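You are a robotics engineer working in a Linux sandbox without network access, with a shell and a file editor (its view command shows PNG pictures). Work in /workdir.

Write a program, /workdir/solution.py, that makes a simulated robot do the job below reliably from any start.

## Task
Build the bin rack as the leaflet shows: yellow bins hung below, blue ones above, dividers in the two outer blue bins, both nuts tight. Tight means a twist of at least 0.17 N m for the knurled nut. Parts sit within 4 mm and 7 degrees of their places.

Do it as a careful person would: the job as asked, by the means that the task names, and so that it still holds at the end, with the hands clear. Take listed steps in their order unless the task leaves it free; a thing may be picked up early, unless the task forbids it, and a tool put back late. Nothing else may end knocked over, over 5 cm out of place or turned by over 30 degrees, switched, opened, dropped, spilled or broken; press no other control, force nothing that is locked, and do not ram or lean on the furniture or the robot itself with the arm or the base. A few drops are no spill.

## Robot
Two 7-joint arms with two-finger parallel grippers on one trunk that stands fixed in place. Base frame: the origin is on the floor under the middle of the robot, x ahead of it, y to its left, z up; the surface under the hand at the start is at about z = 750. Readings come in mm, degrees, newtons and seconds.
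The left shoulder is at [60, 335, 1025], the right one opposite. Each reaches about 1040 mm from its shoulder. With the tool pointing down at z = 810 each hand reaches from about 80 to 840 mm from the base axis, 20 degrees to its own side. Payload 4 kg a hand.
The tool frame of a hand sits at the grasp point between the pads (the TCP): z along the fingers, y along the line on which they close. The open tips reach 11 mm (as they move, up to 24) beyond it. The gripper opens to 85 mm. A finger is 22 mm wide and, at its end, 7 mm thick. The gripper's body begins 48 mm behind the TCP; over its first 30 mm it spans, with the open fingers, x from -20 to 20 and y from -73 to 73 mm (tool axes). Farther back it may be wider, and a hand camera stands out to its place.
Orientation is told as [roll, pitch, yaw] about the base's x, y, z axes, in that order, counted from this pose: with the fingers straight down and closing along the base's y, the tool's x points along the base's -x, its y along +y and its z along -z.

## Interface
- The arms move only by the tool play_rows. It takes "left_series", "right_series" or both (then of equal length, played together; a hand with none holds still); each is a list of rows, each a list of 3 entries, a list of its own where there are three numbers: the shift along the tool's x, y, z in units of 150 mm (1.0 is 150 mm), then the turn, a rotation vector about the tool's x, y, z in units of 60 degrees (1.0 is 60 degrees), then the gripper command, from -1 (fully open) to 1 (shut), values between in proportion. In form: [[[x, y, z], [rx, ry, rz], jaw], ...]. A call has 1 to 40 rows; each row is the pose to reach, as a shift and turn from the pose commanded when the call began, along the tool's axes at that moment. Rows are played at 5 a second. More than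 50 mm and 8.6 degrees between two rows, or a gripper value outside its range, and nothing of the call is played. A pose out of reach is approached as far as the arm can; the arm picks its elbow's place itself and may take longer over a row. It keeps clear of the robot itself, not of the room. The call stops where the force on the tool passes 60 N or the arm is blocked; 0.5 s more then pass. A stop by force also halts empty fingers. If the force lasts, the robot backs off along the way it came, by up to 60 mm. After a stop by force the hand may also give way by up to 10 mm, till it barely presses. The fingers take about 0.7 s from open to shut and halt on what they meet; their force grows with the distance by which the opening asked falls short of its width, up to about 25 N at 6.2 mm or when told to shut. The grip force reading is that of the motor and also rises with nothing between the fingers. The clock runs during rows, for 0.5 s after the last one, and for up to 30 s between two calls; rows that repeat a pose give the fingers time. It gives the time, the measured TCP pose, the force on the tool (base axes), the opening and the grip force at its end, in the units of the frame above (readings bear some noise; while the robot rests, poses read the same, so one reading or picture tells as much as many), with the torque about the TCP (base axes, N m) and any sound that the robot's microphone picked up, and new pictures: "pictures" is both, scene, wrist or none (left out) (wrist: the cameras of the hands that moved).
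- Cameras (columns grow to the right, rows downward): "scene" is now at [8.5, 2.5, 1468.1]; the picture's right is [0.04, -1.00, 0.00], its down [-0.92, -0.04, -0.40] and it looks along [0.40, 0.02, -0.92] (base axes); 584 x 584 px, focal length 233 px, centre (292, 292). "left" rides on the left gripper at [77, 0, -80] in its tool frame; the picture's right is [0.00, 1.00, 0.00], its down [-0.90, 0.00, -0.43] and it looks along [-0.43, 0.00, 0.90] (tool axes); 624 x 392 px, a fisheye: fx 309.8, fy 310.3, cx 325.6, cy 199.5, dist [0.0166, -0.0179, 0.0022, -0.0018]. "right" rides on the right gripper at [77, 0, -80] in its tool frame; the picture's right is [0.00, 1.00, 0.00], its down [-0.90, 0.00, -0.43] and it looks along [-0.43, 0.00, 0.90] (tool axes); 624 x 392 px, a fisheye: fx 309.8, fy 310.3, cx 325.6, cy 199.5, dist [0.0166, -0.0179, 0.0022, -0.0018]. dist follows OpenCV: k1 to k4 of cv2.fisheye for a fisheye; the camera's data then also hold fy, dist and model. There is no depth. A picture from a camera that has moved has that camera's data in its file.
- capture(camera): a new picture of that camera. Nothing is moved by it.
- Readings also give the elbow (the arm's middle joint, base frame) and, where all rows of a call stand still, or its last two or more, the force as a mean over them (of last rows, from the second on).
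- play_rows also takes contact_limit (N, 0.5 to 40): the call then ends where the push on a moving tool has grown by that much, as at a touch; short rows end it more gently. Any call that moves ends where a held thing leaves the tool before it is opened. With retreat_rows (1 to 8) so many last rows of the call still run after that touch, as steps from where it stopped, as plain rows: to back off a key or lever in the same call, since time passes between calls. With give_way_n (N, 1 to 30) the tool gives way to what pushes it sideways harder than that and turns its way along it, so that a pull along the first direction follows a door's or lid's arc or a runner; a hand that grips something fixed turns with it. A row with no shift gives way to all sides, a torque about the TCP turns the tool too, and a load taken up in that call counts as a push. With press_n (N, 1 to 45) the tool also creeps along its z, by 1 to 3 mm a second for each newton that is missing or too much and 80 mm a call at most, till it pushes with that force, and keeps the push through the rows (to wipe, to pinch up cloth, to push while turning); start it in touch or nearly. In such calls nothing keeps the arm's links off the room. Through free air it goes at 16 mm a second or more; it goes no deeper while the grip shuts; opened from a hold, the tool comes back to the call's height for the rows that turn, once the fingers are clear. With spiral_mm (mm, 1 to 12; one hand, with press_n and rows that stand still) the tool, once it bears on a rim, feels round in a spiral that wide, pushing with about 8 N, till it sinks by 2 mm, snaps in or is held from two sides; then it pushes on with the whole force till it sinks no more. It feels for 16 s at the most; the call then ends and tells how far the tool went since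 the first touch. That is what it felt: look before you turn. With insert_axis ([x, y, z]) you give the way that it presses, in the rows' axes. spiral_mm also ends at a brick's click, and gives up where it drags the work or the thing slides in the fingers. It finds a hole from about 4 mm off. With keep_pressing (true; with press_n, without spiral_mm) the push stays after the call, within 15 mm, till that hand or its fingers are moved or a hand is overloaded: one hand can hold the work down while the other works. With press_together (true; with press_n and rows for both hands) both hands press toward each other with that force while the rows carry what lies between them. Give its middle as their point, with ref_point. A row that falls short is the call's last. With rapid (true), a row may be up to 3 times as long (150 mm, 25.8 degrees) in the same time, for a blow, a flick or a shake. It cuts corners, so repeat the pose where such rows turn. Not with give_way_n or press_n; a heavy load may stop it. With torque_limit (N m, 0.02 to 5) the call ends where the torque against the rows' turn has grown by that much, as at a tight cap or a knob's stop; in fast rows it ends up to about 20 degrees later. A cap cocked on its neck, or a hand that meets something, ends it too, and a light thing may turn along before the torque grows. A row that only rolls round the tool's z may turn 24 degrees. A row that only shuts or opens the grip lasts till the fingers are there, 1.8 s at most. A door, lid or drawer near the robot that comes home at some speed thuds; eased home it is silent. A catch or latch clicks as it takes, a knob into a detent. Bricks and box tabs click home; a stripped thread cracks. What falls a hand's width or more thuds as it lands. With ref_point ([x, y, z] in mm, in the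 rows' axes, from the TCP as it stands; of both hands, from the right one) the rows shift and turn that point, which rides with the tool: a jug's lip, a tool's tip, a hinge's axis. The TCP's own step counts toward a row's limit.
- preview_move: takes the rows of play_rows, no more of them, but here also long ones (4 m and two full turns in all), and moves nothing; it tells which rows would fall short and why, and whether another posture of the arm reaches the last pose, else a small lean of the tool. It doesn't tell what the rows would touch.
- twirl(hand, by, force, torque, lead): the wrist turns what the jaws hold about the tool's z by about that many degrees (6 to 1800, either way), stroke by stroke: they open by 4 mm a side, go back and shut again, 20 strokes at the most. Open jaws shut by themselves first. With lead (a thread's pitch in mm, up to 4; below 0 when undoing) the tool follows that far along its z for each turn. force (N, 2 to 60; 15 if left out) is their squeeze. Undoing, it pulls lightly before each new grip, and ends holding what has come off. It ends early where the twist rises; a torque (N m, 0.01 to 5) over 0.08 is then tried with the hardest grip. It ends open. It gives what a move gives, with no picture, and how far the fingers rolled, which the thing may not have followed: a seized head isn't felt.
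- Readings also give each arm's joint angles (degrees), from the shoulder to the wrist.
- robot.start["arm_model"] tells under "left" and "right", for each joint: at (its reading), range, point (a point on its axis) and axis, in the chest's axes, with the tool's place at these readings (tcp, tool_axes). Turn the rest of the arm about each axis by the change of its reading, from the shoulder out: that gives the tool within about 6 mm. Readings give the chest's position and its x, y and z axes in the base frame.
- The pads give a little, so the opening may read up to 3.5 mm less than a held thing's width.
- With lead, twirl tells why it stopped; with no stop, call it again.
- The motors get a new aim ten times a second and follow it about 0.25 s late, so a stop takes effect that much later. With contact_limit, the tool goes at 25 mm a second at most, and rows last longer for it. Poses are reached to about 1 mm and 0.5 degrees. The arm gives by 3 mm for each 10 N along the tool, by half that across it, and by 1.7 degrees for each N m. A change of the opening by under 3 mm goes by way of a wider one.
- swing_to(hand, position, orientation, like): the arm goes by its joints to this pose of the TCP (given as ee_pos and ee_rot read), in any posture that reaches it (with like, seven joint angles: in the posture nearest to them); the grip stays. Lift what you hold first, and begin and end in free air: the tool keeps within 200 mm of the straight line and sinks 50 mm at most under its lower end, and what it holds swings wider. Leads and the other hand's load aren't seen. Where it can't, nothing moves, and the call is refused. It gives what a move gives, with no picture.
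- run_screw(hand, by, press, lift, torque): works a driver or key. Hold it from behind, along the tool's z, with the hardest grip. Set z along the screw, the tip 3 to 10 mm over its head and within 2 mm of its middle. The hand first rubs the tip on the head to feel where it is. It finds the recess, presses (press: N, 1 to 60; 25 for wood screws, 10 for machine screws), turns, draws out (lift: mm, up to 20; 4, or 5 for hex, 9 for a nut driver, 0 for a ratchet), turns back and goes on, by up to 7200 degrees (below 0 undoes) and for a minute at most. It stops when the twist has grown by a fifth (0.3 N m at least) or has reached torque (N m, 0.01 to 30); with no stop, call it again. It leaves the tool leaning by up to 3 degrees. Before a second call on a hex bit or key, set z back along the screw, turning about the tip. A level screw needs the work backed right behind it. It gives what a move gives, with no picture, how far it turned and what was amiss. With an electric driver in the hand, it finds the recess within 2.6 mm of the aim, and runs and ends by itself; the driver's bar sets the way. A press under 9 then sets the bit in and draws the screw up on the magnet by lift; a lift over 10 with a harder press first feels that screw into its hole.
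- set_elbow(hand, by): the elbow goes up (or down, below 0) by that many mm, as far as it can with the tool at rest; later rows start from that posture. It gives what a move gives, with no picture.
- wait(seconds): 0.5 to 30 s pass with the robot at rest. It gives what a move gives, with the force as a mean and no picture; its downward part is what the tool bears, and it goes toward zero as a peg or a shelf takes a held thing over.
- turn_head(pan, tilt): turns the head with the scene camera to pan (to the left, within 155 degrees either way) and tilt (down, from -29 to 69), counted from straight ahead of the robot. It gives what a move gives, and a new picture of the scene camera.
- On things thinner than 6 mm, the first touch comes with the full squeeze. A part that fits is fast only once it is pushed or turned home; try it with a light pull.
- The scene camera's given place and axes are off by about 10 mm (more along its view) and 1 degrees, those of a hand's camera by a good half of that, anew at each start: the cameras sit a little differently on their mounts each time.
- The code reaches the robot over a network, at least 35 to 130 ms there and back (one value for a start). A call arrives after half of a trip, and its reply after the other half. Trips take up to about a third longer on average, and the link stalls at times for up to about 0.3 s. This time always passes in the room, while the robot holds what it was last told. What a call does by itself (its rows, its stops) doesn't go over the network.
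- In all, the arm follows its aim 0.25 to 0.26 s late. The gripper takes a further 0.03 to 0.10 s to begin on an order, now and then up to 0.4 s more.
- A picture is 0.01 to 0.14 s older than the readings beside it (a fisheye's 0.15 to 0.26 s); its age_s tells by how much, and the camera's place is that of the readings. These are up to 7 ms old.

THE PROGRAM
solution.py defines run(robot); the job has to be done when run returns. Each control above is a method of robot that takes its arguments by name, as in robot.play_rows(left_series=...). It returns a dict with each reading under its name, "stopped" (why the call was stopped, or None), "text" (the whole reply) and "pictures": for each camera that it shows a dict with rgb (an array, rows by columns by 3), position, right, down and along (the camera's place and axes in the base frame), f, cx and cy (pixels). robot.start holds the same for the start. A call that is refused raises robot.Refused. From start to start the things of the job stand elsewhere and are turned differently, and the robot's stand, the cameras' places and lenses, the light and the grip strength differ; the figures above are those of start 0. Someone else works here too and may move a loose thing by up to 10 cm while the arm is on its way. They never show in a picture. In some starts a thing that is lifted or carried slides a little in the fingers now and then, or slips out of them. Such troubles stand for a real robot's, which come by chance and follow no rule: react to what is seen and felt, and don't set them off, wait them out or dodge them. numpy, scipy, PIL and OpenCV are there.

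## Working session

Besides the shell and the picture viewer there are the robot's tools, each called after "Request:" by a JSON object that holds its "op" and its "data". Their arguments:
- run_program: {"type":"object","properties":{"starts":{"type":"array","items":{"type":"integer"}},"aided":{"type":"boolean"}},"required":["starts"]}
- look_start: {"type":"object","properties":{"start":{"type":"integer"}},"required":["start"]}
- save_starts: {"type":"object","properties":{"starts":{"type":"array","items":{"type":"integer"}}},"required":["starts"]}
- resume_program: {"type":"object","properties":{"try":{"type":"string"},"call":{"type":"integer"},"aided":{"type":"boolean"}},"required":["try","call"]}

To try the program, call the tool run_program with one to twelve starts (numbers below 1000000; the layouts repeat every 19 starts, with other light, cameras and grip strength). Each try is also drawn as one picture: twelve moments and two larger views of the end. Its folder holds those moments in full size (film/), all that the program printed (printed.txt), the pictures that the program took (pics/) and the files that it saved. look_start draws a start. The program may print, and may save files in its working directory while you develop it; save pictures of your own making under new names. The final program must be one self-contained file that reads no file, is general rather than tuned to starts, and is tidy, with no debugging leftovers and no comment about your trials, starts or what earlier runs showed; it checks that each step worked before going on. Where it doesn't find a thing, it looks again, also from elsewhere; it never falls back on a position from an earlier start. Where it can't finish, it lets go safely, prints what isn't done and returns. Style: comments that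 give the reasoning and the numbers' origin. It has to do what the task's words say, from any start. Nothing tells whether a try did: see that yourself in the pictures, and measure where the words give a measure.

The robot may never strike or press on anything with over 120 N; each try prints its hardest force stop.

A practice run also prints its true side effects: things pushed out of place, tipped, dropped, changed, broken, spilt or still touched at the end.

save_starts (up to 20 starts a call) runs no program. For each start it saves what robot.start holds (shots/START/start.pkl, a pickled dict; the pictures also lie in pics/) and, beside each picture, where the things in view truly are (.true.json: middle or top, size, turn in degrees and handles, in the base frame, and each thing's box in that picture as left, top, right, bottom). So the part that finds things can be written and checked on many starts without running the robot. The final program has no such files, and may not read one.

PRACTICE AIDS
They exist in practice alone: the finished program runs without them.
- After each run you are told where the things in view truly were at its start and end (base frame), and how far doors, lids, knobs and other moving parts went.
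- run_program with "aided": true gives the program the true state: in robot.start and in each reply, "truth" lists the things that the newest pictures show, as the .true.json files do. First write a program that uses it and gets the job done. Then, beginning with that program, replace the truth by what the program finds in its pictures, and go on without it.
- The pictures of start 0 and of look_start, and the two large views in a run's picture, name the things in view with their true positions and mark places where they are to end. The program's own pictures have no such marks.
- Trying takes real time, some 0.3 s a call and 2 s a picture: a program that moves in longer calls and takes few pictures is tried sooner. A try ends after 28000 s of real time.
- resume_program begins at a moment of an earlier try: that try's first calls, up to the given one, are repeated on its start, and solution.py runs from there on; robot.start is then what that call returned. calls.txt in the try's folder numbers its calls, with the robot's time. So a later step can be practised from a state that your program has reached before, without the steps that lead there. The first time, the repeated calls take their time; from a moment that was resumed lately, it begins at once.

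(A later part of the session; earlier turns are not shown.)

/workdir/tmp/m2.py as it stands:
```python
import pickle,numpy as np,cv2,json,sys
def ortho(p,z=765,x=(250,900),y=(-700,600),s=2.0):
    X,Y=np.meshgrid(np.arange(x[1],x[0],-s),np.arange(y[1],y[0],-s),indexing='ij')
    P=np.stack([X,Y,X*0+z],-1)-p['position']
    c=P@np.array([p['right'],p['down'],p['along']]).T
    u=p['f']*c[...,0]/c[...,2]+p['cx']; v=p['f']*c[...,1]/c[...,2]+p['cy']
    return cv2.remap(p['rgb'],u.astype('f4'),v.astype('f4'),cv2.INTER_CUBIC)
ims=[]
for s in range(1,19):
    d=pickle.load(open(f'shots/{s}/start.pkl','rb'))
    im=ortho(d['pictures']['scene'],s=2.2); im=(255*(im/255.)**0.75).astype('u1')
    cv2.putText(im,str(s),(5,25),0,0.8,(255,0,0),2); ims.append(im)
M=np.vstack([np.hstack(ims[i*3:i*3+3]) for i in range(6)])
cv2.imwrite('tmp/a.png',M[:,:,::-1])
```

View /workdir/tmp/a.png

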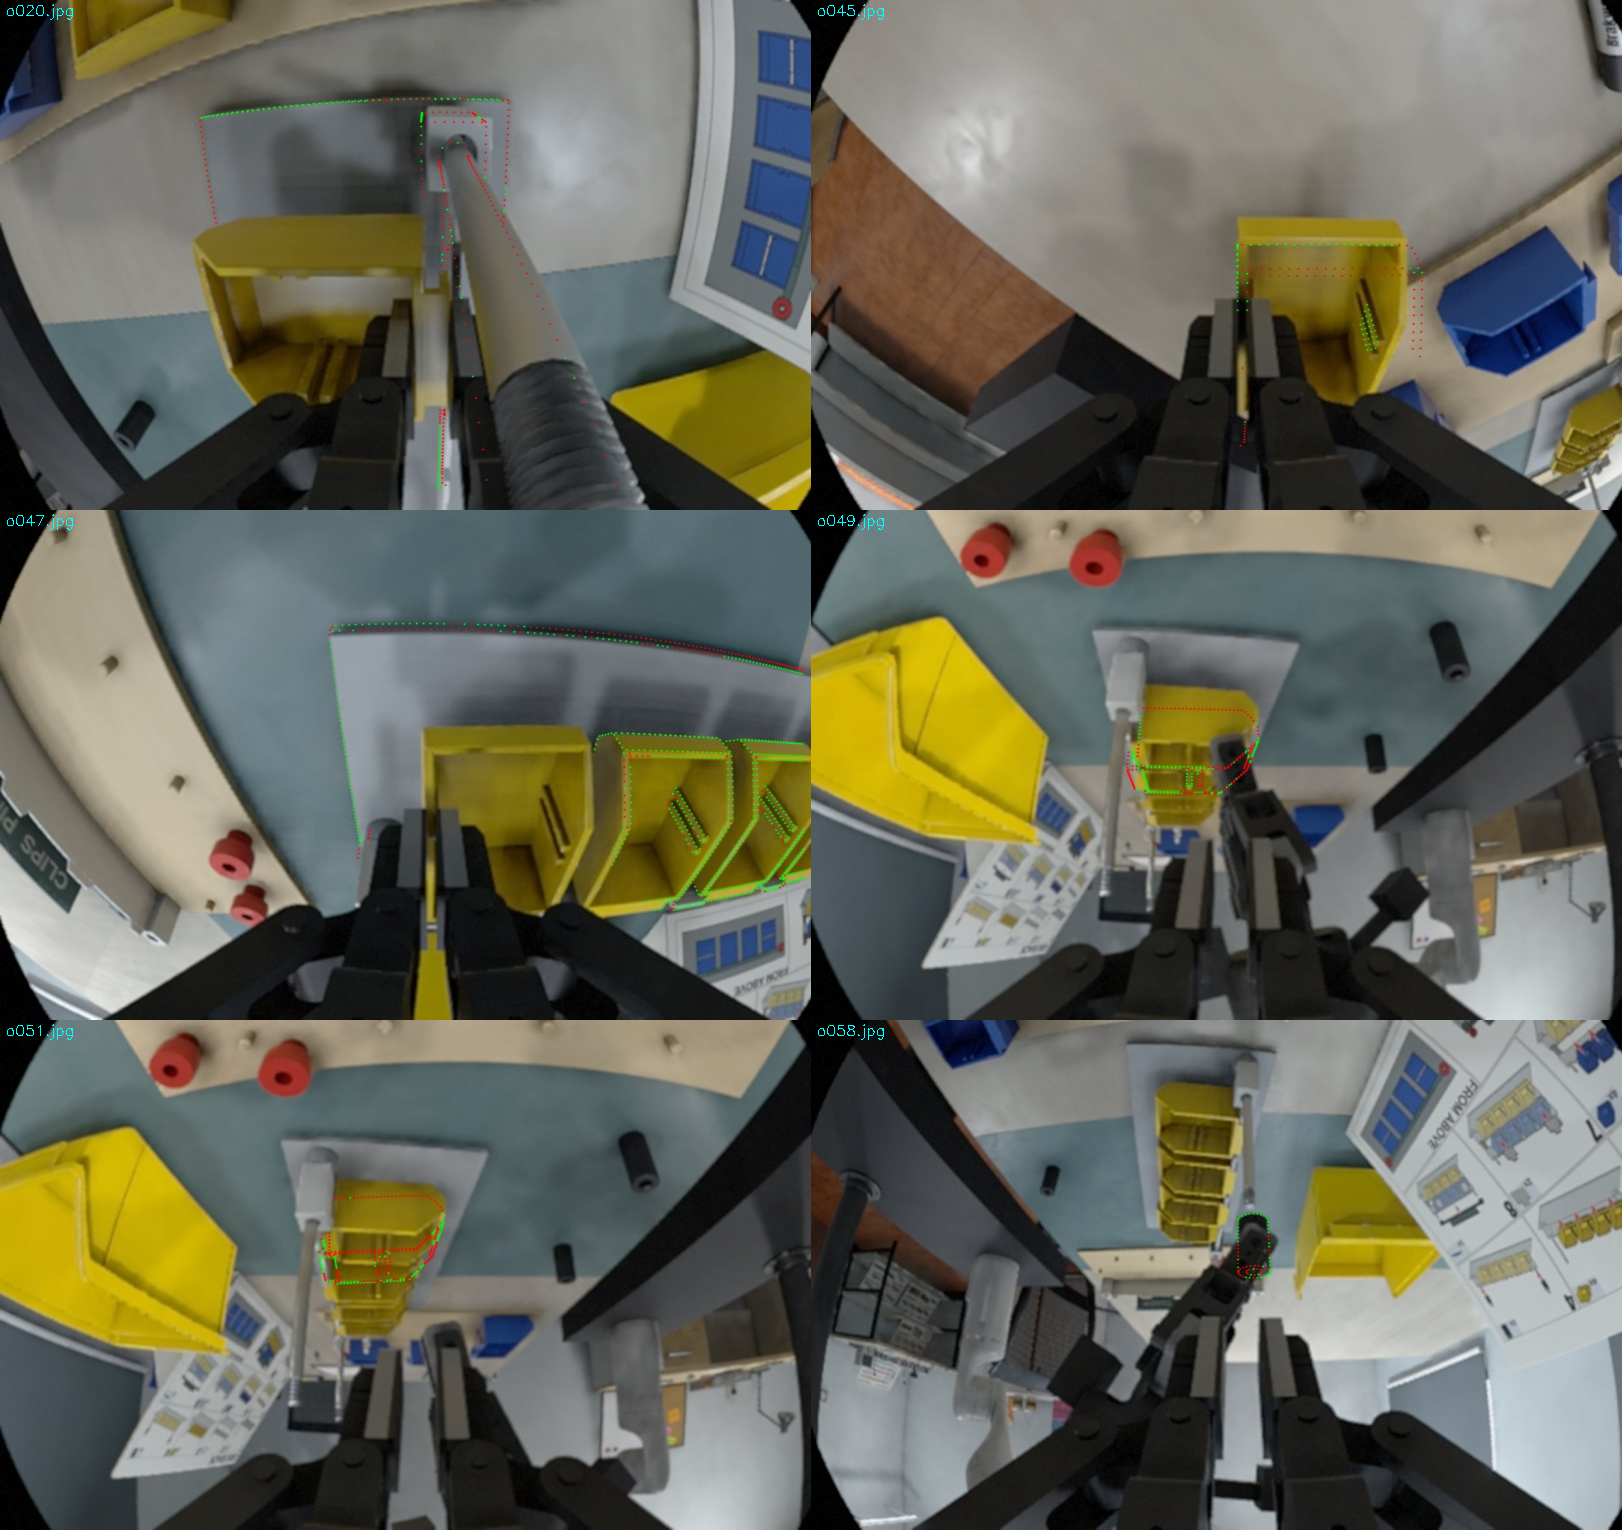

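```bash
cd /workdir; ls; ls src dev; wc -l src/*.py dev/*.py; cat dev/mk.sh; cat dev/d_base.py; cat dev/m2.py
```

```text
__pycache__
dev
pics
runs
shots
solution.py
src
start0
surv
tmp
dev:
base0.py
base1.py
base2.py
cal0.py
cal1.py
cal2.py
d_base.py
fitgeo.py
geo.py
lib.py
lib0.py
log.sh
m1.py
m2.py
m3.py
m_q.py
m_survey.py
m_survey2.py
mk.sh
old_shape.py
show.py
t_cal.py
t_find.py
t_foot.py
t_foot2.py
t_foot3.py
t_plan.py

src:
p1_geom.py
p2_cam.py
p3a_shape.py
p3b_parts.py
p4_arm.py
p5_hand.py
p6_fit.py
p7_find.py
p85_seat.py
p8_plan.py
p90_job.py
    67 src/p1_geom.py
    88 src/p2_cam.py
   109 src/p3a_shape.py
   115 src/p3b_parts.py
    94 src/p4_arm.py
   166 src/p5_hand.py
   239 src/p6_fit.py
   225 src/p7_find.py
   125 src/p85_seat.py
   227 src/p8_plan.py
   269 src/p90_job.py
    28 dev/base0.py
    50 dev/base1.py
    33 dev/base2.py
    52 dev/cal0.py
    32 dev/cal1.py
    14 dev/cal2.py
    69 dev/d_base.py
    89 dev/fitgeo.py
    72 dev/geo.py
    32 dev/lib.py
    28 dev/lib0.py
    15 dev/m1.py
    14 dev/m2.py
    33 dev/m3.py
    16 dev/m_q.py
    23 dev/m_survey.py
    32 dev/m_survey2.py
   106 dev/old_shape.py
    11 dev/show.py
    11 dev/t_cal.py
    19 dev/t_find.py
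    11 dev/t_foot.py
    18 dev/t_foot2.py
    24 dev/t_foot3.py
    26 dev/t_plan.py
  2582 total
#!/bin/bash
# usage: mk.sh main.py [state.bin] -> src/p*.py + dev base + main (+ embedded state) into solution.py
cd /workdir; cat $(LC_ALL=C ls src/p[0-9]*.py) dev/d_base.py $1 > solution.py
if [ -n "$2" ]; then echo "STATE = '$(base64 -w0 $2)'" >> solution.py; else echo "STATE = None" >> solution.py; fi
python -m py_compile solution.py && wc -l solution.py


# ---------------- development only ----------------
import re, pickle, base64, time, zlib, copyreg, os
np.set_printoptions(precision=2, suppress=True, linewidth=200)
LOG = open('dev.txt', 'w')
def vec(A, B):
    D = inverse(A) @ B
    return np.r_[D[:3, 3], turn_vector(D)]
def overlay(v, parts, blockers, z=2):
    im = cv2.resize((255 * (v.rgb[..., ::-1] / 255.) ** 0.7).astype('u1'), None, fx=z, fy=z, interpolation=cv2.INTER_CUBIC)
    for p in parts:
        s = Sight.of_part(v, p, blockers)
        if len(s.points) < 2: continue
        s.equations(p.pose, 0.8)
        for u, w in zip(v.project(apply(p.pose, s.points)), s.support):
            cv2.circle(im, tuple(np.round(((u + .5) * z - .5) * 16).astype(int)), 13, (0, 255, 0) if w > 0.25 else (0, 0, 255), -1, cv2.LINE_AA, 4)
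    return im
CALLS = [0]; SHOT = [0]
_call = Rig.call
def call(self, control, **a):
    CALLS[0] += 1
    r = _call(self, control, **a)
    if control not in ('play_rows', 'wait') or (r['stopped'] and 'as was asked' not in r['stopped']) or any(k in a for k in ('press_n', 'torque_limit')):
        print(f'  #{CALLS[0]} {control}', {k: v for k, v in a.items() if 'series' not in k}, '|', ' / '.join(l for l in r['text'].split('\n') if not l.startswith(('left', 'right', 'time_s', 'chest', 'head')))[:400], file=LOG, flush=True)
    return r
Rig.call = call
def note(self, what, *w):
    out = [f'#{CALLS[0]} t{self.rig.reading["time_s"]:.0f}', what]
    if what == 'leg' and max(w[-1]) < 1 and max(abs(w[3])) < 2.5 and not w[2]: out[0] = '~' + out[0]
    if what in ('down', 'lifted', 'open') and not (what != 'open' and w[0]) or not self.steps: out[0] = '~' + out[0]
    if w and isinstance(w[0], Part) and len(w) == 4:
        p, before, views, score = w
        out += [str(p), np.round(p.pose[:3, 3], 1), 'd', vec(before, p.pose), '%.2f' % score, 'seen %.0f' % getattr(p, 'seen', -1)]
        if self.steps:
            SHOT[0] += 1; out.append(f'o{SHOT[0]:03d}')
            ps = [p] if p.kind != 'foot' else [q for q in self.world.parts if q.placed]
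            cv2.imwrite(f'o{SHOT[0]:03d}.jpg', overlay(views[-1], ps, self.world.parts if what != 'grip' else []), [1, 85])
    else:
        for x in w:
            if isinstance(x, Hand): out += ['e', np.round(vec(x.aim, x.tool), 1), 'F', np.round(x.read('force') @ x.tool[:3, :3], 1), 'M', x.read('moment') @ x.tool[:3, :3], 'w', x.opening]
            elif isinstance(x, str) and 'stopped in row' in x: out.append('STOP' + x[14:18] + ('touch' if 'as was asked' in x else x[30:80]))
            elif isinstance(x, float): out.append('%.2f' % x)
            else: out.append(x)
    print(re.sub(r'\[ ', '[', re.sub(' +', ' ', ' '.join(map(str, out)))), file=LOG, flush=True)
Job.note = note
class P(pickle.Pickler):
    def reducer_override(self, o):
        if isinstance(o, Shape):
            for k, v in SHAPES.items():
                if v is o: return _shape, (k,)
        return NotImplemented
    def persistent_id(self, o):
        if isinstance(o, type) and o.__name__ in ('Job', 'Rig', 'Hand', 'World', 'Part', 'Place', 'Grasp'): return o.__name__
        if o is _shape: return '_shape'
def _shape(k): return SHAPES[k]
class U(pickle.Unpickler):
    def persistent_load(self, n): return globals()[n]
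def snap(job, **extra):
    import io
    rig = job.rig; keep = rig.robot, rig.reading; rig.robot = rig.reading = None
    b = io.BytesIO(); P(b).dump((job, extra, CALLS[0])); rig.robot, rig.reading = keep
    open(f'state{CALLS[0]:04d}.bin', 'wb').write(zlib.compress(b.getvalue()))
    print(f'SNAP {CALLS[0]}', file=LOG, flush=True)
def thaw(robot, blob=None):
    import io
    job, extra, CALLS[0] = U(io.BytesIO(zlib.decompress(blob or base64.b64decode(STATE)))).load()
    job.rig.robot, job.rig.reading = robot, robot.start
    return job, extra
def run(robot):
    if STATE: job, x = thaw(robot)
    else: job, x = Job(robot), {}; job.survey()
    if x: job.seat(x['hand'], x['place'], x['watcher'])
    for step in job.steps[:-1]:
        while any(not p.part for p in step):
            snap(job)
            place, part, (cost, hand, grasp, at, to) = job.choose(step)
            job.note('PLAN', str(part), hand.name, cost, grasp.pose[:3, 3], grasp.pose[:3, 2], grasp.width)
            job.take(hand, part, grasp, at)
            watcher = job.bring(hand, place, to)
            snap(job, hand=hand, watcher=watcher, place=place)
            job.seat(hand, place, watcher)
    snap(job)
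```

```bash
cd /workdir; cat src/p1_geom.py src/p2_cam.py src/p3a_shape.py src/p3b_parts.py
```

```text
import functools
import itertools

import cv2
import numpy as np
from scipy import ndimage
from scipy.optimize import least_squares
from scipy.spatial.transform import Rotation

# ----------------------------------------------------------------------------
# Poses: 4 x 4 matrices in the base frame, mm and degrees
# ----------------------------------------------------------------------------
TABLE_Z = 750.0
UP = np.array([0.0, 0.0, 1.0])


def pose(position=(0, 0, 0), rotation=None):
    T = np.eye(4)
    T[:3, 3] = position
    if rotation is not None:
        T[:3, :3] = rotation
    return T


def turn(x=0.0, y=0.0, z=0.0):
    """The rotation matrix of a rotation vector in degrees."""
    return cv2.Rodrigues(np.radians(np.array([x, y, z], float)))[0]


def turn_vector(R):
    return Rotation.from_matrix(R[:3, :3]).as_rotvec(degrees=True)


def inverse(T):
    return pose(-T[:3, :3].T @ T[:3, 3], T[:3, :3].T)


def apply(T, points):
    return np.asarray(points, float) @ T[:3, :3].T + T[:3, 3]


def shifted(T, shift):
    return pose(T[:3, 3] + shift, T[:3, :3])


def nudged(T, step, centre):
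    """T shifted by step[:3] and turned by step[3:] about a centre, all in base axes."""
    R = turn(*step[3:])
    return pose(centre + step[:3] + R @ (T[:3, 3] - centre), R @ T[:3, :3])


def unit(v):
    return v / np.maximum(np.linalg.norm(v, axis=-1, keepdims=True), 1e-9)


def heading(T):
    return np.degrees(np.arctan2(T[1, 0], T[0, 0]))


def lean(T):
    return np.degrees(np.arccos(np.clip(T[2, 2], -1, 1)))


def gap(A, B):
    """How far two poses are apart: (mm, degrees)."""
    return (np.linalg.norm(A[:3, 3] - B[:3, 3]),
            np.linalg.norm(turn_vector(A[:3, :3].T @ B[:3, :3])))


# ----------------------------------------------------------------------------
# Hand cameras
# ----------------------------------------------------------------------------
# The camera's nominal place on the tool, from the robot's description.
MOUNT = pose([76.9, 0.0, -79.9],
             np.array([[0.0, -0.9026, -0.4305], [1.0, 0.0, 0.0], [0.0, -0.4305, 0.9026]]))


class View:
    """A fisheye picture with the pose of the tool that carried the camera."""

    def __init__(self, picture, opening, mount=MOUNT):
        axes = np.array([picture["right"], picture["down"], picture["along"]], float).T
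        told = pose(picture["position"], Rotation.from_matrix(axes).as_matrix())
        self.tool = told @ inverse(MOUNT)
        self.rgb = np.ascontiguousarray(picture["rgb"][..., :3])
        self.focal = np.array([picture["f"], picture["fy"]], float)
        self.centre = np.array([picture["cx"], picture["cy"]], float)
        self.dist = np.array(picture["dist"], float)
        self.opening = opening
        self.image = cv2.GaussianBlur(self.rgb.astype(np.float32), (0, 0), 0.6)
        self.clear, self.colours = None, {}
        self.set_mount(mount)

    def set_mount(self, mount):
        self.camera = self.tool @ mount
        self.eye = self.camera[:3, 3]

    def _bend(self, angle):
        a2 = angle * angle
        k = self.dist
        return angle * (1 + a2 * (k[0] + a2 * (k[1] + a2 * (k[2] + a2 * k[3]))))

    def project(self, points):
        c = (points - self.eye) @ self.camera[:3, :3]
        radius = np.maximum(np.hypot(c[..., 0], c[..., 1]), 1e-9)
        angle = np.arctan2(radius, c[..., 2])
        # The lens formula folds back beyond the picture's rim; keep such points outside.
        bent = np.where(angle < 1.25, self._bend(angle), 9.0)
        return c[..., :2] * (bent / radius)[..., None] * self.focal + self.centre

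    def camera_rays(self, pixels):
        d = (np.asarray(pixels, float) - self.centre) / self.focal
        bent = np.maximum(np.linalg.norm(d, axis=-1), 1e-9)
        angle = bent.copy()
        for _ in range(6):
            angle += bent - self._bend(angle)
        return np.concatenate([d * (np.sin(angle) / bent)[..., None], np.cos(angle)[..., None]], -1)

    def rays(self, pixels):
        return self.camera_rays(pixels) @ self.camera[:3, :3].T

    def on_plane(self, pixels, z):
        d = self.rays(pixels)
        return self.eye + d * ((z - self.eye[2]) / np.minimum(d[..., 2], -1e-3))[..., None]

    def shows(self, pixels):
        """Which pixels lie well inside both the picture and the lens's image circle."""
        height, width = self.rgb.shape[:2]
        x, y = pixels[..., 0], pixels[..., 1]
        return ((x > 5) & (x < width - 6) & (y > 5) & (y < height - 6)
                & (np.hypot(x - self.centre[0], y - self.centre[1]) < 312))

    def sample(self, pixels, image=None):
        return cv2.remap(self.image if image is None else image, pixels.astype(np.float32), None, cv2.INTER_LINEAR)

    def edges_near(self, points, tangents, reach):
        """The three strongest picture edges within reach pixels of each model point.

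        Gives the points' pixels, the normals there, and the edges' offsets and contrasts.
        """
        pixels = self.project(points)
        along = unit(self.project(points + 0.5 * tangents) - pixels)
        across = np.c_[-along[:, 1], along[:, 0]]
        offsets = np.arange(-reach - 1, reach + 1.01, 0.5)
        line = pixels[:, None] + offsets[None, :, None] * across[:, None]
        profile = sum(cv2.remap(self.image, (line + a * along[:, None]).astype(np.float32), None, cv2.INTER_CUBIC)
                      for a in (-1.2, 0, 1.2)) / 3
        # Contrast counts relative to the brightness there, so that shade and exposure matter little.
        step = np.linalg.norm(profile[:, 2:] - profile[:, :-2], axis=2)
        step /= 0.5 * np.linalg.norm(profile, axis=2).mean(1, keepdims=True) + 40
        peaks = np.where((step[:, 1:-1] > step[:, 2:]) & (step[:, 1:-1] >= step[:, :-2]), step[:, 1:-1], 0)
        best = np.argsort(-peaks, axis=1)[:, :3]
        a, b, c = (np.take_along_axis(step, best + k, 1) for k in (0, 1, 2))
        fine = np.clip(0.25 * (a - c) / np.minimum(a - 2 * b + c, -1e-6), -0.5, 0.5)
        return pixels, across, offsets[best + 2] + fine, np.take_along_axis(peaks, best, 1)


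# ----------------------------------------------------------------------------
# Shapes: unions of convex prisms
# ----------------------------------------------------------------------------
class Prism:
    """A convex outline drawn out from lo to hi along one axis (0, 1, 2 = x, y, z).

    The outline lies in the other two axes, taken in their order.  The side
    edges of a round prism show only where they form its outline.
    """

    def __init__(self, outline, lo, hi, axis=2, round_=False):
        outline = np.array(outline, float)
        lo, hi = min(lo, hi), max(lo, hi)
        low, high = (np.insert(outline, axis, level, axis=1) for level in (lo, hi))
        self.corners = np.vstack([low, high])
        along = np.eye(3)[axis]
        sides = unit(np.cross(np.roll(low, -1, 0) - low, along))
        sides *= np.sign(((low - low.mean(0)) * sides).sum(1))[:, None]
        self.planes = np.vstack([np.c_[sides, -(sides * low).sum(1)],
                                 np.r_[-along, lo], np.r_[along, -hi]])
        self.edges = []  # (start, end, normals of the two faces, smooth)
        for i, normal in enumerate(sides):
            j = (i + 1) % len(sides)
            self.edges += [(low[i], low[j], (normal, -along), False),
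                           (high[i], high[j], (normal, along), False),
                           (low[j], high[j], (normal, sides[j]), round_)]


def box(x, y, z):
    return Prism([(x[0], y[0]), (x[1], y[0]), (x[1], y[1]), (x[0], y[1])], *z)


def oval(x, y, rx, ry, count=24):
    a = np.arange(count) * 2 * np.pi / count
    grow = 2 / (1 + np.cos(np.pi / count))  # the polygon straddles the true curve
    return np.c_[x + grow * rx * np.cos(a), y + grow * ry * np.sin(a)]


def cylinder(x, y, radius, z, count=24):
    return Prism(oval(x, y, radius, radius, count), *z, round_=True)


def rim(outline, z, facing):
    """The edges round the mouth of a hole in a level face."""
    points = np.c_[outline, np.full(len(outline), z)]
    normal = UP * facing
    return [(p, q, (normal, normal), False) for p, q in zip(points, np.roll(points, -1, 0))]


class Shape:
    """Solids with sample points along the edges that their union really has."""

    def __init__(self, solids, rims=(), spacing=2.5):
        self.solids = solids
        self.planes = np.vstack([s.planes for s in solids])
        self.starts = np.cumsum([0] + [len(s.planes) for s in solids[:-1]])
        self.corners = np.vstack([s.corners for s in solids])
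        self.low, self.high = self.corners.min(0), self.corners.max(0)
        self.middle = (self.low + self.high) / 2
        self.radius = np.linalg.norm(self.corners - self.middle, axis=1).max()
        # Points spread through the body, where its colour shows from any side.
        self.core = np.vstack([c.mean(0) + share * (c[::max(1, len(c) // 12)] - c.mean(0))
                               for c in (s.corners for s in solids) for share in (0.3, 0.7)])
        rows = []
        for p, q, normals, smooth in [e for s in solids for e in s.edges] + list(rims):
            length = np.linalg.norm(q - p)
            count = max(1, round(length / spacing))
            rows += [(p + (q - p) * (i + 0.5) / count, unit(q - p), normals, smooth, length / count)
                     for i in range(count)]
        points, tangents, normals, smooth, lengths = (np.array(c) for c in zip(*rows))
        # An edge of one solid is no edge of the union where another solid carries on
        # one of its faces or covers it.
        a, b = normals[:, 0], normals[:, 1]
        is_rim = (a * b).sum(1) > 0.999
        on_a, on_b = np.cross(tangents, a), np.cross(tangents, b)
        on_a *= np.sign((on_a * b).sum(1))[:, None]
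        on_b *= np.sign((on_b * a).sum(1))[:, None]
        buried = ((self.distance(points + 0.6 * on_a - 0.02 * a) < 0)
                  | (self.distance(points + 0.6 * on_b - 0.02 * b) < 0)
                  | (self.distance(points + 0.1 * (a + b)) < 0))
        self.keep = is_rim | ~buried
        self.points, self.tangents, self.normals, self.smooth, self.lengths = (
            c[self.keep] for c in (points, tangents, normals, smooth, lengths))

    def distance(self, points):
        """Signed distance to the nearest solid; beyond a corner it errs on the short side."""
        heights = points @ self.planes[:, :3].T + self.planes[:, 3]
        return np.maximum.reduceat(heights, self.starts, axis=1).min(1)

    def crosses(self, starts, ends, grow=0.0):
        """Which of the straight paths pass through the shape, grown by so many mm."""
        height = starts @ self.planes[:, :3].T + self.planes[:, 3] - grow
        rate = (ends - starts) @ self.planes[:, :3].T
        t = -height / np.where(np.abs(rate) < 1e-9, 1e-9, rate)
        enter = np.maximum.reduceat(np.where(rate <= -1e-9, t, 0.0), self.starts, axis=1)
        leave = np.minimum.reduceat(np.where(rate > -1e-9, t, 1.0), self.starts, axis=1)
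        return (np.maximum(enter, 0) < np.minimum(leave, 1)).any(1)

    def visible(self, eye):
        """Indices of the edge samples seen from eye, and which of them form the outline."""
        facing = np.einsum("nij,nj->ni", self.normals, eye - self.points) > 0
        contour = facing[:, 0] != facing[:, 1]
        index = np.flatnonzero(contour | (facing.all(1) & ~self.smooth))
        points = self.points[index]
        index = index[~self.crosses(points, eye + 0 * points, -0.1)]
        points = self.points[index] + 0.3 * unit(self.normals[index].sum(1))
        return index, contour[index] & ~self.crosses(points, 2 * points - eye, -0.1)


# ----------------------------------------------------------------------------
# The kit's parts and the gripper, as measured in hand-camera pictures (mm)
# ----------------------------------------------------------------------------
POST_X, POST_TOP, COLLAR_TOP = 150.0, 160.0, 20.0
BLOCK_HEIGHT, SLEEVE_HEIGHT, SIGN_BLOCK_HEIGHT, NUT_HEIGHT = 36.0, 36.0, 17.5, 20.0
NOTCHES = (-102.0, -34.0, 34.0, 102.0)
BIN_WALL, HOOK_Y, HOOK_Z, SLOT_Y = 2.6, 36.1, 37.4, -1.8  # the middle and ceiling of the hook's gap


def make_bin():
    """Origin under its middle, +y toward the hook."""
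    side = [(-32, 0), (33.7, 0), (33.7, 39.4), (-20.6, 39.4), (-40.7, 21), (-40.7, 10.3)]
    inner = (BIN_WALL - 26.9, 26.9 - BIN_WALL)
    solids = [Prism(side, s * 26.9, s * inner[1], 0) for s in (-1, 1)]
    solids += [box(inner, (31.1, 33.7), (0, 39.4)), box(inner, (-32, 31.1), (0, BIN_WALL)),
               box(inner, (-40.7, -38.1), (10.3, 21)),
               Prism([(-32, 0), (-32, BIN_WALL), (-38.1, 10.3), (-40.7, 10.3)], *inner, 0),
               box((-20, 20), (33.7, 40.7), (37, 39.4)), box((-20, 20), (38.3, 40.7), (26.4, 37))]
    solids += [box((s * inner[1], s * 21.3), (SLOT_Y + 2 * t, SLOT_Y + 5.6 * t), (BIN_WALL, 35.2))
               for s in (-1, 1) for t in (-1, 1)]  # the ribs that form the divider's slots
    return Shape(solids)


def make_crosspiece(height, between):
    """Two end blocks with holes for the posts, and what joins them; x runs along it."""
    blocks = [box((s * 139.1, s * 160.9), (-8.9, 8.9), (0, height)) for s in (-1, 1)]
    rims = [edge for s in (-1, 1) for z, facing in ((height, 1), (0, -1))
            for edge in rim(oval(s * POST_X, 0, 5.4, 4.5, 12), z, facing)]
    return Shape(blocks + between, rims)


def make_rail():
    teeth = [Prism([(x - 12.8, 35.6), (x + 12.8, 35.6), (x + 10, 41.6), (x - 10, 41.6)], -1.6, 1.6, 1)
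             for x in (-68, 0, 68)]
    teeth += [Prism([(s * 123.2, 35.6), (s * 138.7, 35.6), (s * 136, 41.6), (s * 126, 41.6)], -1.6, 1.6, 1)
              for s in (-1, 1)]
    return make_crosspiece(35.6, teeth + [box((-139.1, 139.1), (-1.6, 1.6), (0, 35.6))])


def make_turned(steps, bore):
    """A round part from (radius, bottom, top) steps, with a hole through it."""
    hole = oval(0, 0, bore, bore, 12)
    return Shape([cylinder(0, 0, radius, z) for radius, *z in steps],
                 rim(hole, steps[-1][2], 1) + rim(hole, 0, -1))


def divider_solids(y):
    return [box((-23.2, 23.2), (y - 1.4, y + 1.4), (0, 34)), box((-10.9, 10.9), (y - 1.4, y + 1.4), (34, 47.3))]


HOLDER_SLOTS = (-22.5, 22.5)
HOLDER_BLOCK = box((-31, 31), (-36.5, 36.5), (0, 9.5))
SHAPES = {
    # The foot's origin lies between the posts; the bins hang over its plate, on the -y side.
    "foot": Shape([box((-165, 165), (-105, 25), (0, 6))]
                  + [cylinder(s * POST_X, 0, radius, z, 16) for s in (-1, 1)
                     for radius, z in ((8.6, (6, COLLAR_TOP)), (3.9, (COLLAR_TOP, POST_TOP - 2)))]),
    "bin": make_bin(),
    "rail": make_rail(),
    "sign": make_crosspiece(17.2, [box((-139.1, 139.1), (-4.8, 4.8), (9.3, 17.2)),
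                                   box((-99.7, 99.7), (-1.7, 1.7), (17.2, 51.3))]),
    "sleeve": make_turned([(9.8, 0, 35.7)], 4.9),
    "nut": make_turned([(7.9, 0, 9.7), (12, 9.7, NUT_HEIGHT)], 4.0),
    "divider": Shape(divider_solids(0)),
    "holder": Shape([HOLDER_BLOCK]),
    # Alone, a white divider hardly shows from afar; the pair in its wooden holder does.
    "full holder": Shape([solid for y in HOLDER_SLOTS for solid in divider_solids(y)] + [HOLDER_BLOCK]),
}
COLOURS = {"foot": "grey", "rail": "grey", "sign": "dark", "sleeve": "black", "nut": "red",
           "divider": "grey", "holder": "pale", "full holder": "pale"}


def tip_depth(opening):
    """How far the fingertips reach beyond the TCP: they swing on links 57.15 mm long."""
    return 11 + np.sqrt(57.15 ** 2 - (opening / 2 - 5.5) ** 2) - np.sqrt(57.15 ** 2 - 37.05 ** 2)


@functools.lru_cache(None)
def pad_shape(opening):
    """The finger ends as the camera sees them; their near edge is bevelled."""
    y, tip = opening / 2, tip_depth(opening) + 0.3
    return Shape([box((-10.8, 10.0), (s * y, s * (y + 7)), (tip - 37.5, tip)) for s in (-1, 1)], spacing=1.5)


@functools.lru_cache(None)
def gripper_shape(opening, with_camera=True):
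    """The hand at an opening in whole mm, a little larger than it is."""
    y, tip = opening / 2, tip_depth(opening)
    solids = [box((-20, 20), (-38, 38), (-100, -48))]
    for s in (-1, 1):
        solids += [box((-11, 11), (s * y, s * (y + 7)), (tip - 38, tip)),
                   Prism([(s * (y + 7), tip - 5), (s * (y + 11), tip - 7), (s * (y + 14), tip - 20),
                          (s * (y + 14), tip - 44), (s * (y + 7), tip - 44)], -9, 9, 0),
                   Prism([(s * y, tip - 39), (s * (y + 33), tip - 42), (s * max(y + 33, 60), -100), (s * 5, -100)],
                         -19, 19, 0)]
    if with_camera:
        solids += [cylinder(0, 0, 45, (-310, -100), 8), box((-55, -20), (-16, 16), (-122, -82)),
                   box((64, 99), (-14, 14), (-118, -80)), box((20, 72), (-47, 47), (-168, -112))]
    return Shape(solids, spacing=6)


class Part:
    def __init__(self, kind, T, colour=None, shape=None):
        self.kind, self.pose, self.colour = kind, T, colour or COLOURS.get(kind)
        self.shape = shape or SHAPES[kind]
        self.placed = False

    @property
    def middle(self):
        return apply(self.pose, self.shape.middle)

    def __str__(self):
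        return f"{self.colour} bin" if self.kind == "bin" else self.kind
```

```bash
cd /workdir; cat src/p4_arm.py src/p5_hand.py
```

```text
# ----------------------------------------------------------------------------
# Arms: a model of their reach
# ----------------------------------------------------------------------------
# Lengths between the joints that robot.start["arm_model"] lists.
UPPER_ARM, FOREARM, WRIST_TO_TCP = 420.8, 314.4, 309.5
SIDE = {"left": 1.0, "right": -1.0}
DOWN = np.diag([-1.0, 1.0, -1.0])  # the tool's axes at roll, pitch, yaw = 0


def tool_axes(yaw, pitch=0.0, roll=0.0):
    return turn(z=yaw) @ turn(y=pitch) @ turn(x=roll) @ DOWN


def arm_points(hand, tools, swivel=10.0):
    """Shoulder, elbow and wrist for a stack of tool poses, the elbow raised and swung out by swivel."""
    side = SIDE[hand]
    shoulder, wrist = np.array([60.0, side * 335.0, 1025.0]), tools[:, :3, 3] - WRIST_TO_TCP * tools[:, :3, 2]
    length = np.linalg.norm(wrist - shoulder, axis=1, keepdims=True)
    ahead = (wrist - shoulder) / length
    above = unit(UP - ahead * ahead[:, 2:])
    out = np.cos(np.radians(swivel)) * above + side * np.sin(np.radians(swivel)) * np.cross(above, ahead)
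    cosine = np.clip((UPPER_ARM ** 2 + length ** 2 - FOREARM ** 2) / (2 * UPPER_ARM * length), -1, 1 - 1e-9)
    return shoulder, shoulder + UPPER_ARM * (ahead * cosine + out * np.sqrt(1 - cosine ** 2)), wrist


def arms_apart(hand, tools, other, other_tool):
    """For each pose, how near the middle lines of the two arms come, from the elbows to the grippers."""
    def spine(name, poses):
        _, elbow, wrist = arm_points(name, poses)
        s = np.linspace(0, 1, 7)[None, :, None]
        flange = poses[:, :3, 3] - 100 * poses[:, :3, 2]
        return np.concatenate([a[:, None] + s * (b - a)[:, None] for a, b in ((elbow, wrist), (wrist, flange))], 1)

    return np.linalg.norm(spine(hand, tools)[:, :, None] - spine(other, other_tool[None])[0], axis=3).min((1, 2))


def joint_angles(hand, tools):
    """Joint angles for a stack of tool poses, and how many mm of stretch the arm has left."""
    def about(axis, angles):
        return Rotation.from_euler(axis, angles[:, None]).as_matrix()

    side = SIDE[hand]
    shoulder, elbow, wrist = arm_points(hand, tools)
    upper = (elbow - shoulder) / UPPER_ARM
    q1, q2 = np.arctan2(upper[:, 1], upper[:, 0]), np.arccos(np.clip(upper[:, 2], -1, 1))
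    R = about("z", q1) @ about("y", q2)
    fore = np.einsum("nji,nj->ni", R, unit(wrist - elbow))
    q3, q4 = np.arctan2(fore[:, 1], fore[:, 0]), np.arccos(np.clip(fore[:, 2], -1, 1))
    W = (R @ about("z", q3) @ about("y", q4)).transpose(0, 2, 1) @ tools[:, :3, :3]
    q5, q6 = np.arctan2(W[:, 1, 2], W[:, 0, 2]), np.arccos(np.clip(W[:, 2, 2], -1, 1))
    q7 = np.arctan2(-W[:, 2, 1], W[:, 2, 0])
    angles = np.degrees(np.stack([-side * q1, q2, side * q3, q4, side * q5, q6, side * q7], 1))
    return angles, UPPER_ARM + FOREARM - np.linalg.norm(wrist - shoulder, axis=1)


def reach_margin(hand, tools):
    """Degrees that the tightest joint has to spare at each pose (ranges from arm_model).

    The wrist is kept bent and off its side, since rows cannot follow through its singular pose.
    """
    q, stretch = joint_angles(hand, tools)
    return np.min([np.minimum(q[:, 3] - 2, 2.0 * stretch), 145 - q[:, 3], 126 - q[:, 1],
                   150 - np.abs(q[:, 4]), q[:, 5] - 8, 117 - q[:, 5], 175 - np.abs(q[:, 6])], axis=0)


def blend(A, B, shares, long_way=False):
    """Poses between A and B: the tool's axis swings the short way and it rolls either way."""
    def split(R):
        axis = np.cross(-UP, R[:, 2])
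        swing = unit(axis) * np.arctan2(np.linalg.norm(axis), -R[2, 2])
        rest = cv2.Rodrigues(-swing)[0] @ R @ DOWN
        return swing, np.arctan2(rest[1, 0], rest[0, 0])

    (swing_a, roll_a), (swing_b, roll_b) = split(A[:3, :3]), split(B[:3, :3])
    roll = (roll_b - roll_a + np.pi) % (2 * np.pi) - np.pi
    if long_way:
        roll -= np.copysign(2 * np.pi, roll)
    s = np.asarray(shares, float)[:, None]
    poses = np.tile(np.eye(4), (len(s), 1, 1))
    poses[:, :3, :3] = (Rotation.from_rotvec(swing_a + s * (swing_b - swing_a))
                        * Rotation.from_rotvec((roll_a + s * roll) * UP)).as_matrix() @ DOWN
    poses[:, :3, 3] = A[:3, 3] + s * (B[:3, 3] - A[:3, 3])
    return poses


def sweep(hand, A, B, count=24):
    """Poses from A to B, rolling the way on which the last joint does not pass its stop."""
    shares = np.linspace(0, 1, count + 1)
    poses = blend(A, B, shares)
    if np.abs(np.diff(joint_angles(hand, poses)[0][:, 6])).max() > 180:
        poses = blend(A, B, shares, long_way=True)
    return poses


# ----------------------------------------------------------------------------
# Hands: playing rows and taking pictures
# ----------------------------------------------------------------------------
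# The arm lands on steps of 1 mm and 0.5 degrees; this is the variance of such rounding.
ROUNDING = np.diag([1.0] * 3 + [0.25] * 3) / 12


class Setback(Exception):
    """A step did not go as planned; the job looks again and tries anew."""


def eased(count):
    """Shares of a way, for count rows that set off and arrive gently (top speed 1.5 times the mean)."""
    s = np.arange(1, count + 1) / count
    return s * s * (3 - 2 * s)


def line(start, goal, step):
    """Evenly spaced poses up to goal, at most step mm and step / 2 degrees apart."""
    distance, angle = gap(start, goal)
    count = int(np.ceil(max(distance, 2 * angle, 1e-3) / step))
    return blend(start, goal, np.arange(1, count + 1) / count)


class Hand:
    def __init__(self, rig, name):
        self.rig, self.name = rig, name
        self.mount = MOUNT
        self.offsets = []  # between the tool as the pictures tell it and as the readings do
        self.order = self.opening  # the opening last asked for
        self.load = self.grip = self.grasp = None  # the part held, its pose in the tool's frame, and how
        self.lose_aim()

    def read(self, key):
        return np.array(self.rig.reading[f"{self.name}_{key}"], float)

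    @property
    def opening(self):
        return float(self.read("gripper_width"))

    def told_pose(self):
        roll, pitch, yaw = self.read("ee_rot")
        return pose(self.read("ee_pos"), tool_axes(yaw, pitch, roll))

    @property
    def tool(self):
        """The tool's pose, in the same frame as everything that its camera measures."""
        told, offset = self.told_pose(), np.mean(self.offsets[-20:] or [np.zeros(6)], axis=0)
        return pose(told[:3, 3] + offset[:3], turn(*offset[3:]) @ told[:3, :3])

    @property
    def body(self):
        return Part("hand", self.tool, shape=gripper_shape(round(max(self.opening, self.order))))

    def view(self):
        """The picture that came with the last reading."""
        view = View(self.rig.reading["pictures"][self.name], self.opening, self.mount)
        view.hand = self
        told = self.told_pose()
        self.offsets.append(np.r_[view.tool[:3, 3] - told[:3, 3], turn_vector(view.tool[:3, :3] @ told[:3, :3].T)])
        return view

    # Rows count from the commanded pose, which no reading gives.  So it is carried along
    # as the aim, with its covariance, and each reading in free air corrects it a little.
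    def lose_aim(self):
        self.aim, self.doubt = self.tool, 12 * ROUNDING

    def follow(self, path, touched):
        """Moves the aim to the path's end, or after a touch to where on it the tool stands."""
        aim, unsure = path[-1], np.zeros(6)
        if touched:
            legs = zip([self.aim, *path], path)
            places = [(T, b[:3, 3] - a[:3, 3]) for a, b in legs for T in blend(a, b, np.linspace(0, 1, 9))]
            tool = self.tool
            aim, step = min(places, key=lambda place: np.hypot(*gap(place[0], tool)))
            unsure[:3] = 2 * unit(step)
        lever = np.eye(6)
        lever[:3, 3:] = np.radians(np.cross(np.eye(3), aim[:3, 3] - self.aim[:3, 3])).T
        self.aim, self.doubt = aim, lever @ self.doubt @ lever.T + 0.1 * ROUNDING + np.outer(unsure, unsure)
        if np.linalg.norm(self.read("force")) < 2.5 and np.linalg.norm(self.read("moment")) < 0.15:
            tool = self.tool
            miss = np.r_[tool[:3, 3] - aim[:3, 3], turn_vector(tool[:3, :3] @ aim[:3, :3].T)]
            if np.abs(miss).max() > 4:
                self.lose_aim()
                return
            gain = self.doubt @ np.linalg.inv(self.doubt + 1.5 * ROUNDING)
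            self.aim, self.doubt = nudged(aim, gain @ miss, aim[:3, 3]), self.doubt - gain @ self.doubt

    def rows(self, poses):
        jaw = float(np.clip(1 - self.order / 42.5, -1, 1))
        return [[(step[:3, 3] / 150).tolist(), (turn_vector(step) / 60).tolist(), jaw]
                for step in inverse(self.aim) @ poses]

    def way(self, start, goal, speed=40.0):
        """Row poses from start to goal, at most speed mm and speed / 5 degrees apart."""
        coarse = sweep(self.name, start, goal)
        distance, angle = np.sum([gap(a, b) for a, b in zip(coarse, coarse[1:])], axis=0)
        long_way = gap(coarse[12], blend(start, goal, [0.5])[0])[1] > 1
        count = int(np.ceil(1.5 * max(distance, 5 * angle, 1e-3) / speed))
        return blend(start, goal, eased(count), long_way)

    def play(self, path, **options):
        return self.rig.play({self: path}, **options)

    def set_opening(self, opening, **options):
        self.order = opening
        return self.play([self.aim], **options)

    def check_hold(self):
        """The pads give, so a held part reads up to 3.5 mm thin; empty fingers shut to nothing."""
        if self.opening < max(self.grasp.width - 5, 1.2):
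            part, self.load = self.load, None
            raise Setback(f"the {part} slipped out of the fingers")

    def look(self):
        """A new picture; two rows of rest, since a picture is a quarter second older than its pose."""
        self.play([self.aim], rest=1, picture=True)
        return self.view()


class Rig:
    """The robot with its newest reading."""

    def __init__(self, robot):
        self.robot, self.reading = robot, robot.start
        self.left, self.right = Hand(self, "left"), Hand(self, "right")
        self.hands = (self.left, self.right)

    def other(self, hand):
        return self.left if hand is self.right else self.right

    def call(self, control, **arguments):
        try:
            reply = getattr(self.robot, control)(**arguments)
        except self.robot.Refused as refusal:
            raise Setback(f"{control} was refused: {refusal}") from None
        self.reading = {**self.reading, **reply}
        return reply

    def play(self, paths, rest=0, picture=False, **options):
        """Leads each hand through its poses; gives the reason if a call ended early."""
        count = max(len(path) for path in paths.values()) + rest
        paths = {hand: np.array(path)[np.minimum(np.arange(count), len(path) - 1)] for hand, path in paths.items()}
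        done, stop = 0, None
        while done < count and not stop:
            # A call takes 40 rows, and a rotation vector is unambiguous below half a turn.
            end = min(done + 40, count)
            for hand, path in paths.items():
                end = min([end] + [i for i in range(done + 1, end) if gap(hand.aim, path[i])[1] > 165])
            series = {f"{hand.name}_series": hand.rows(path[done:end]) for hand, path in paths.items()}
            if picture and end == count:
                options["pictures"] = "wrist"
            reply = self.call("play_rows", **series, **options)
            stop = reply["stopped"] or ("out of reach" if "out of reach" in reply["text"] else None)
            touched = bool(stop) and "as was asked" in reply["text"]
            for hand, path in paths.items():
                if (stop and not touched) or "press_n" in options or "give_way_n" in options:
                    hand.lose_aim()
                else:
                    hand.follow(path[done:end], touched)
                if hand.load:
                    hand.load.pose = hand.tool @ hand.grip
            done = end
        return stop
```

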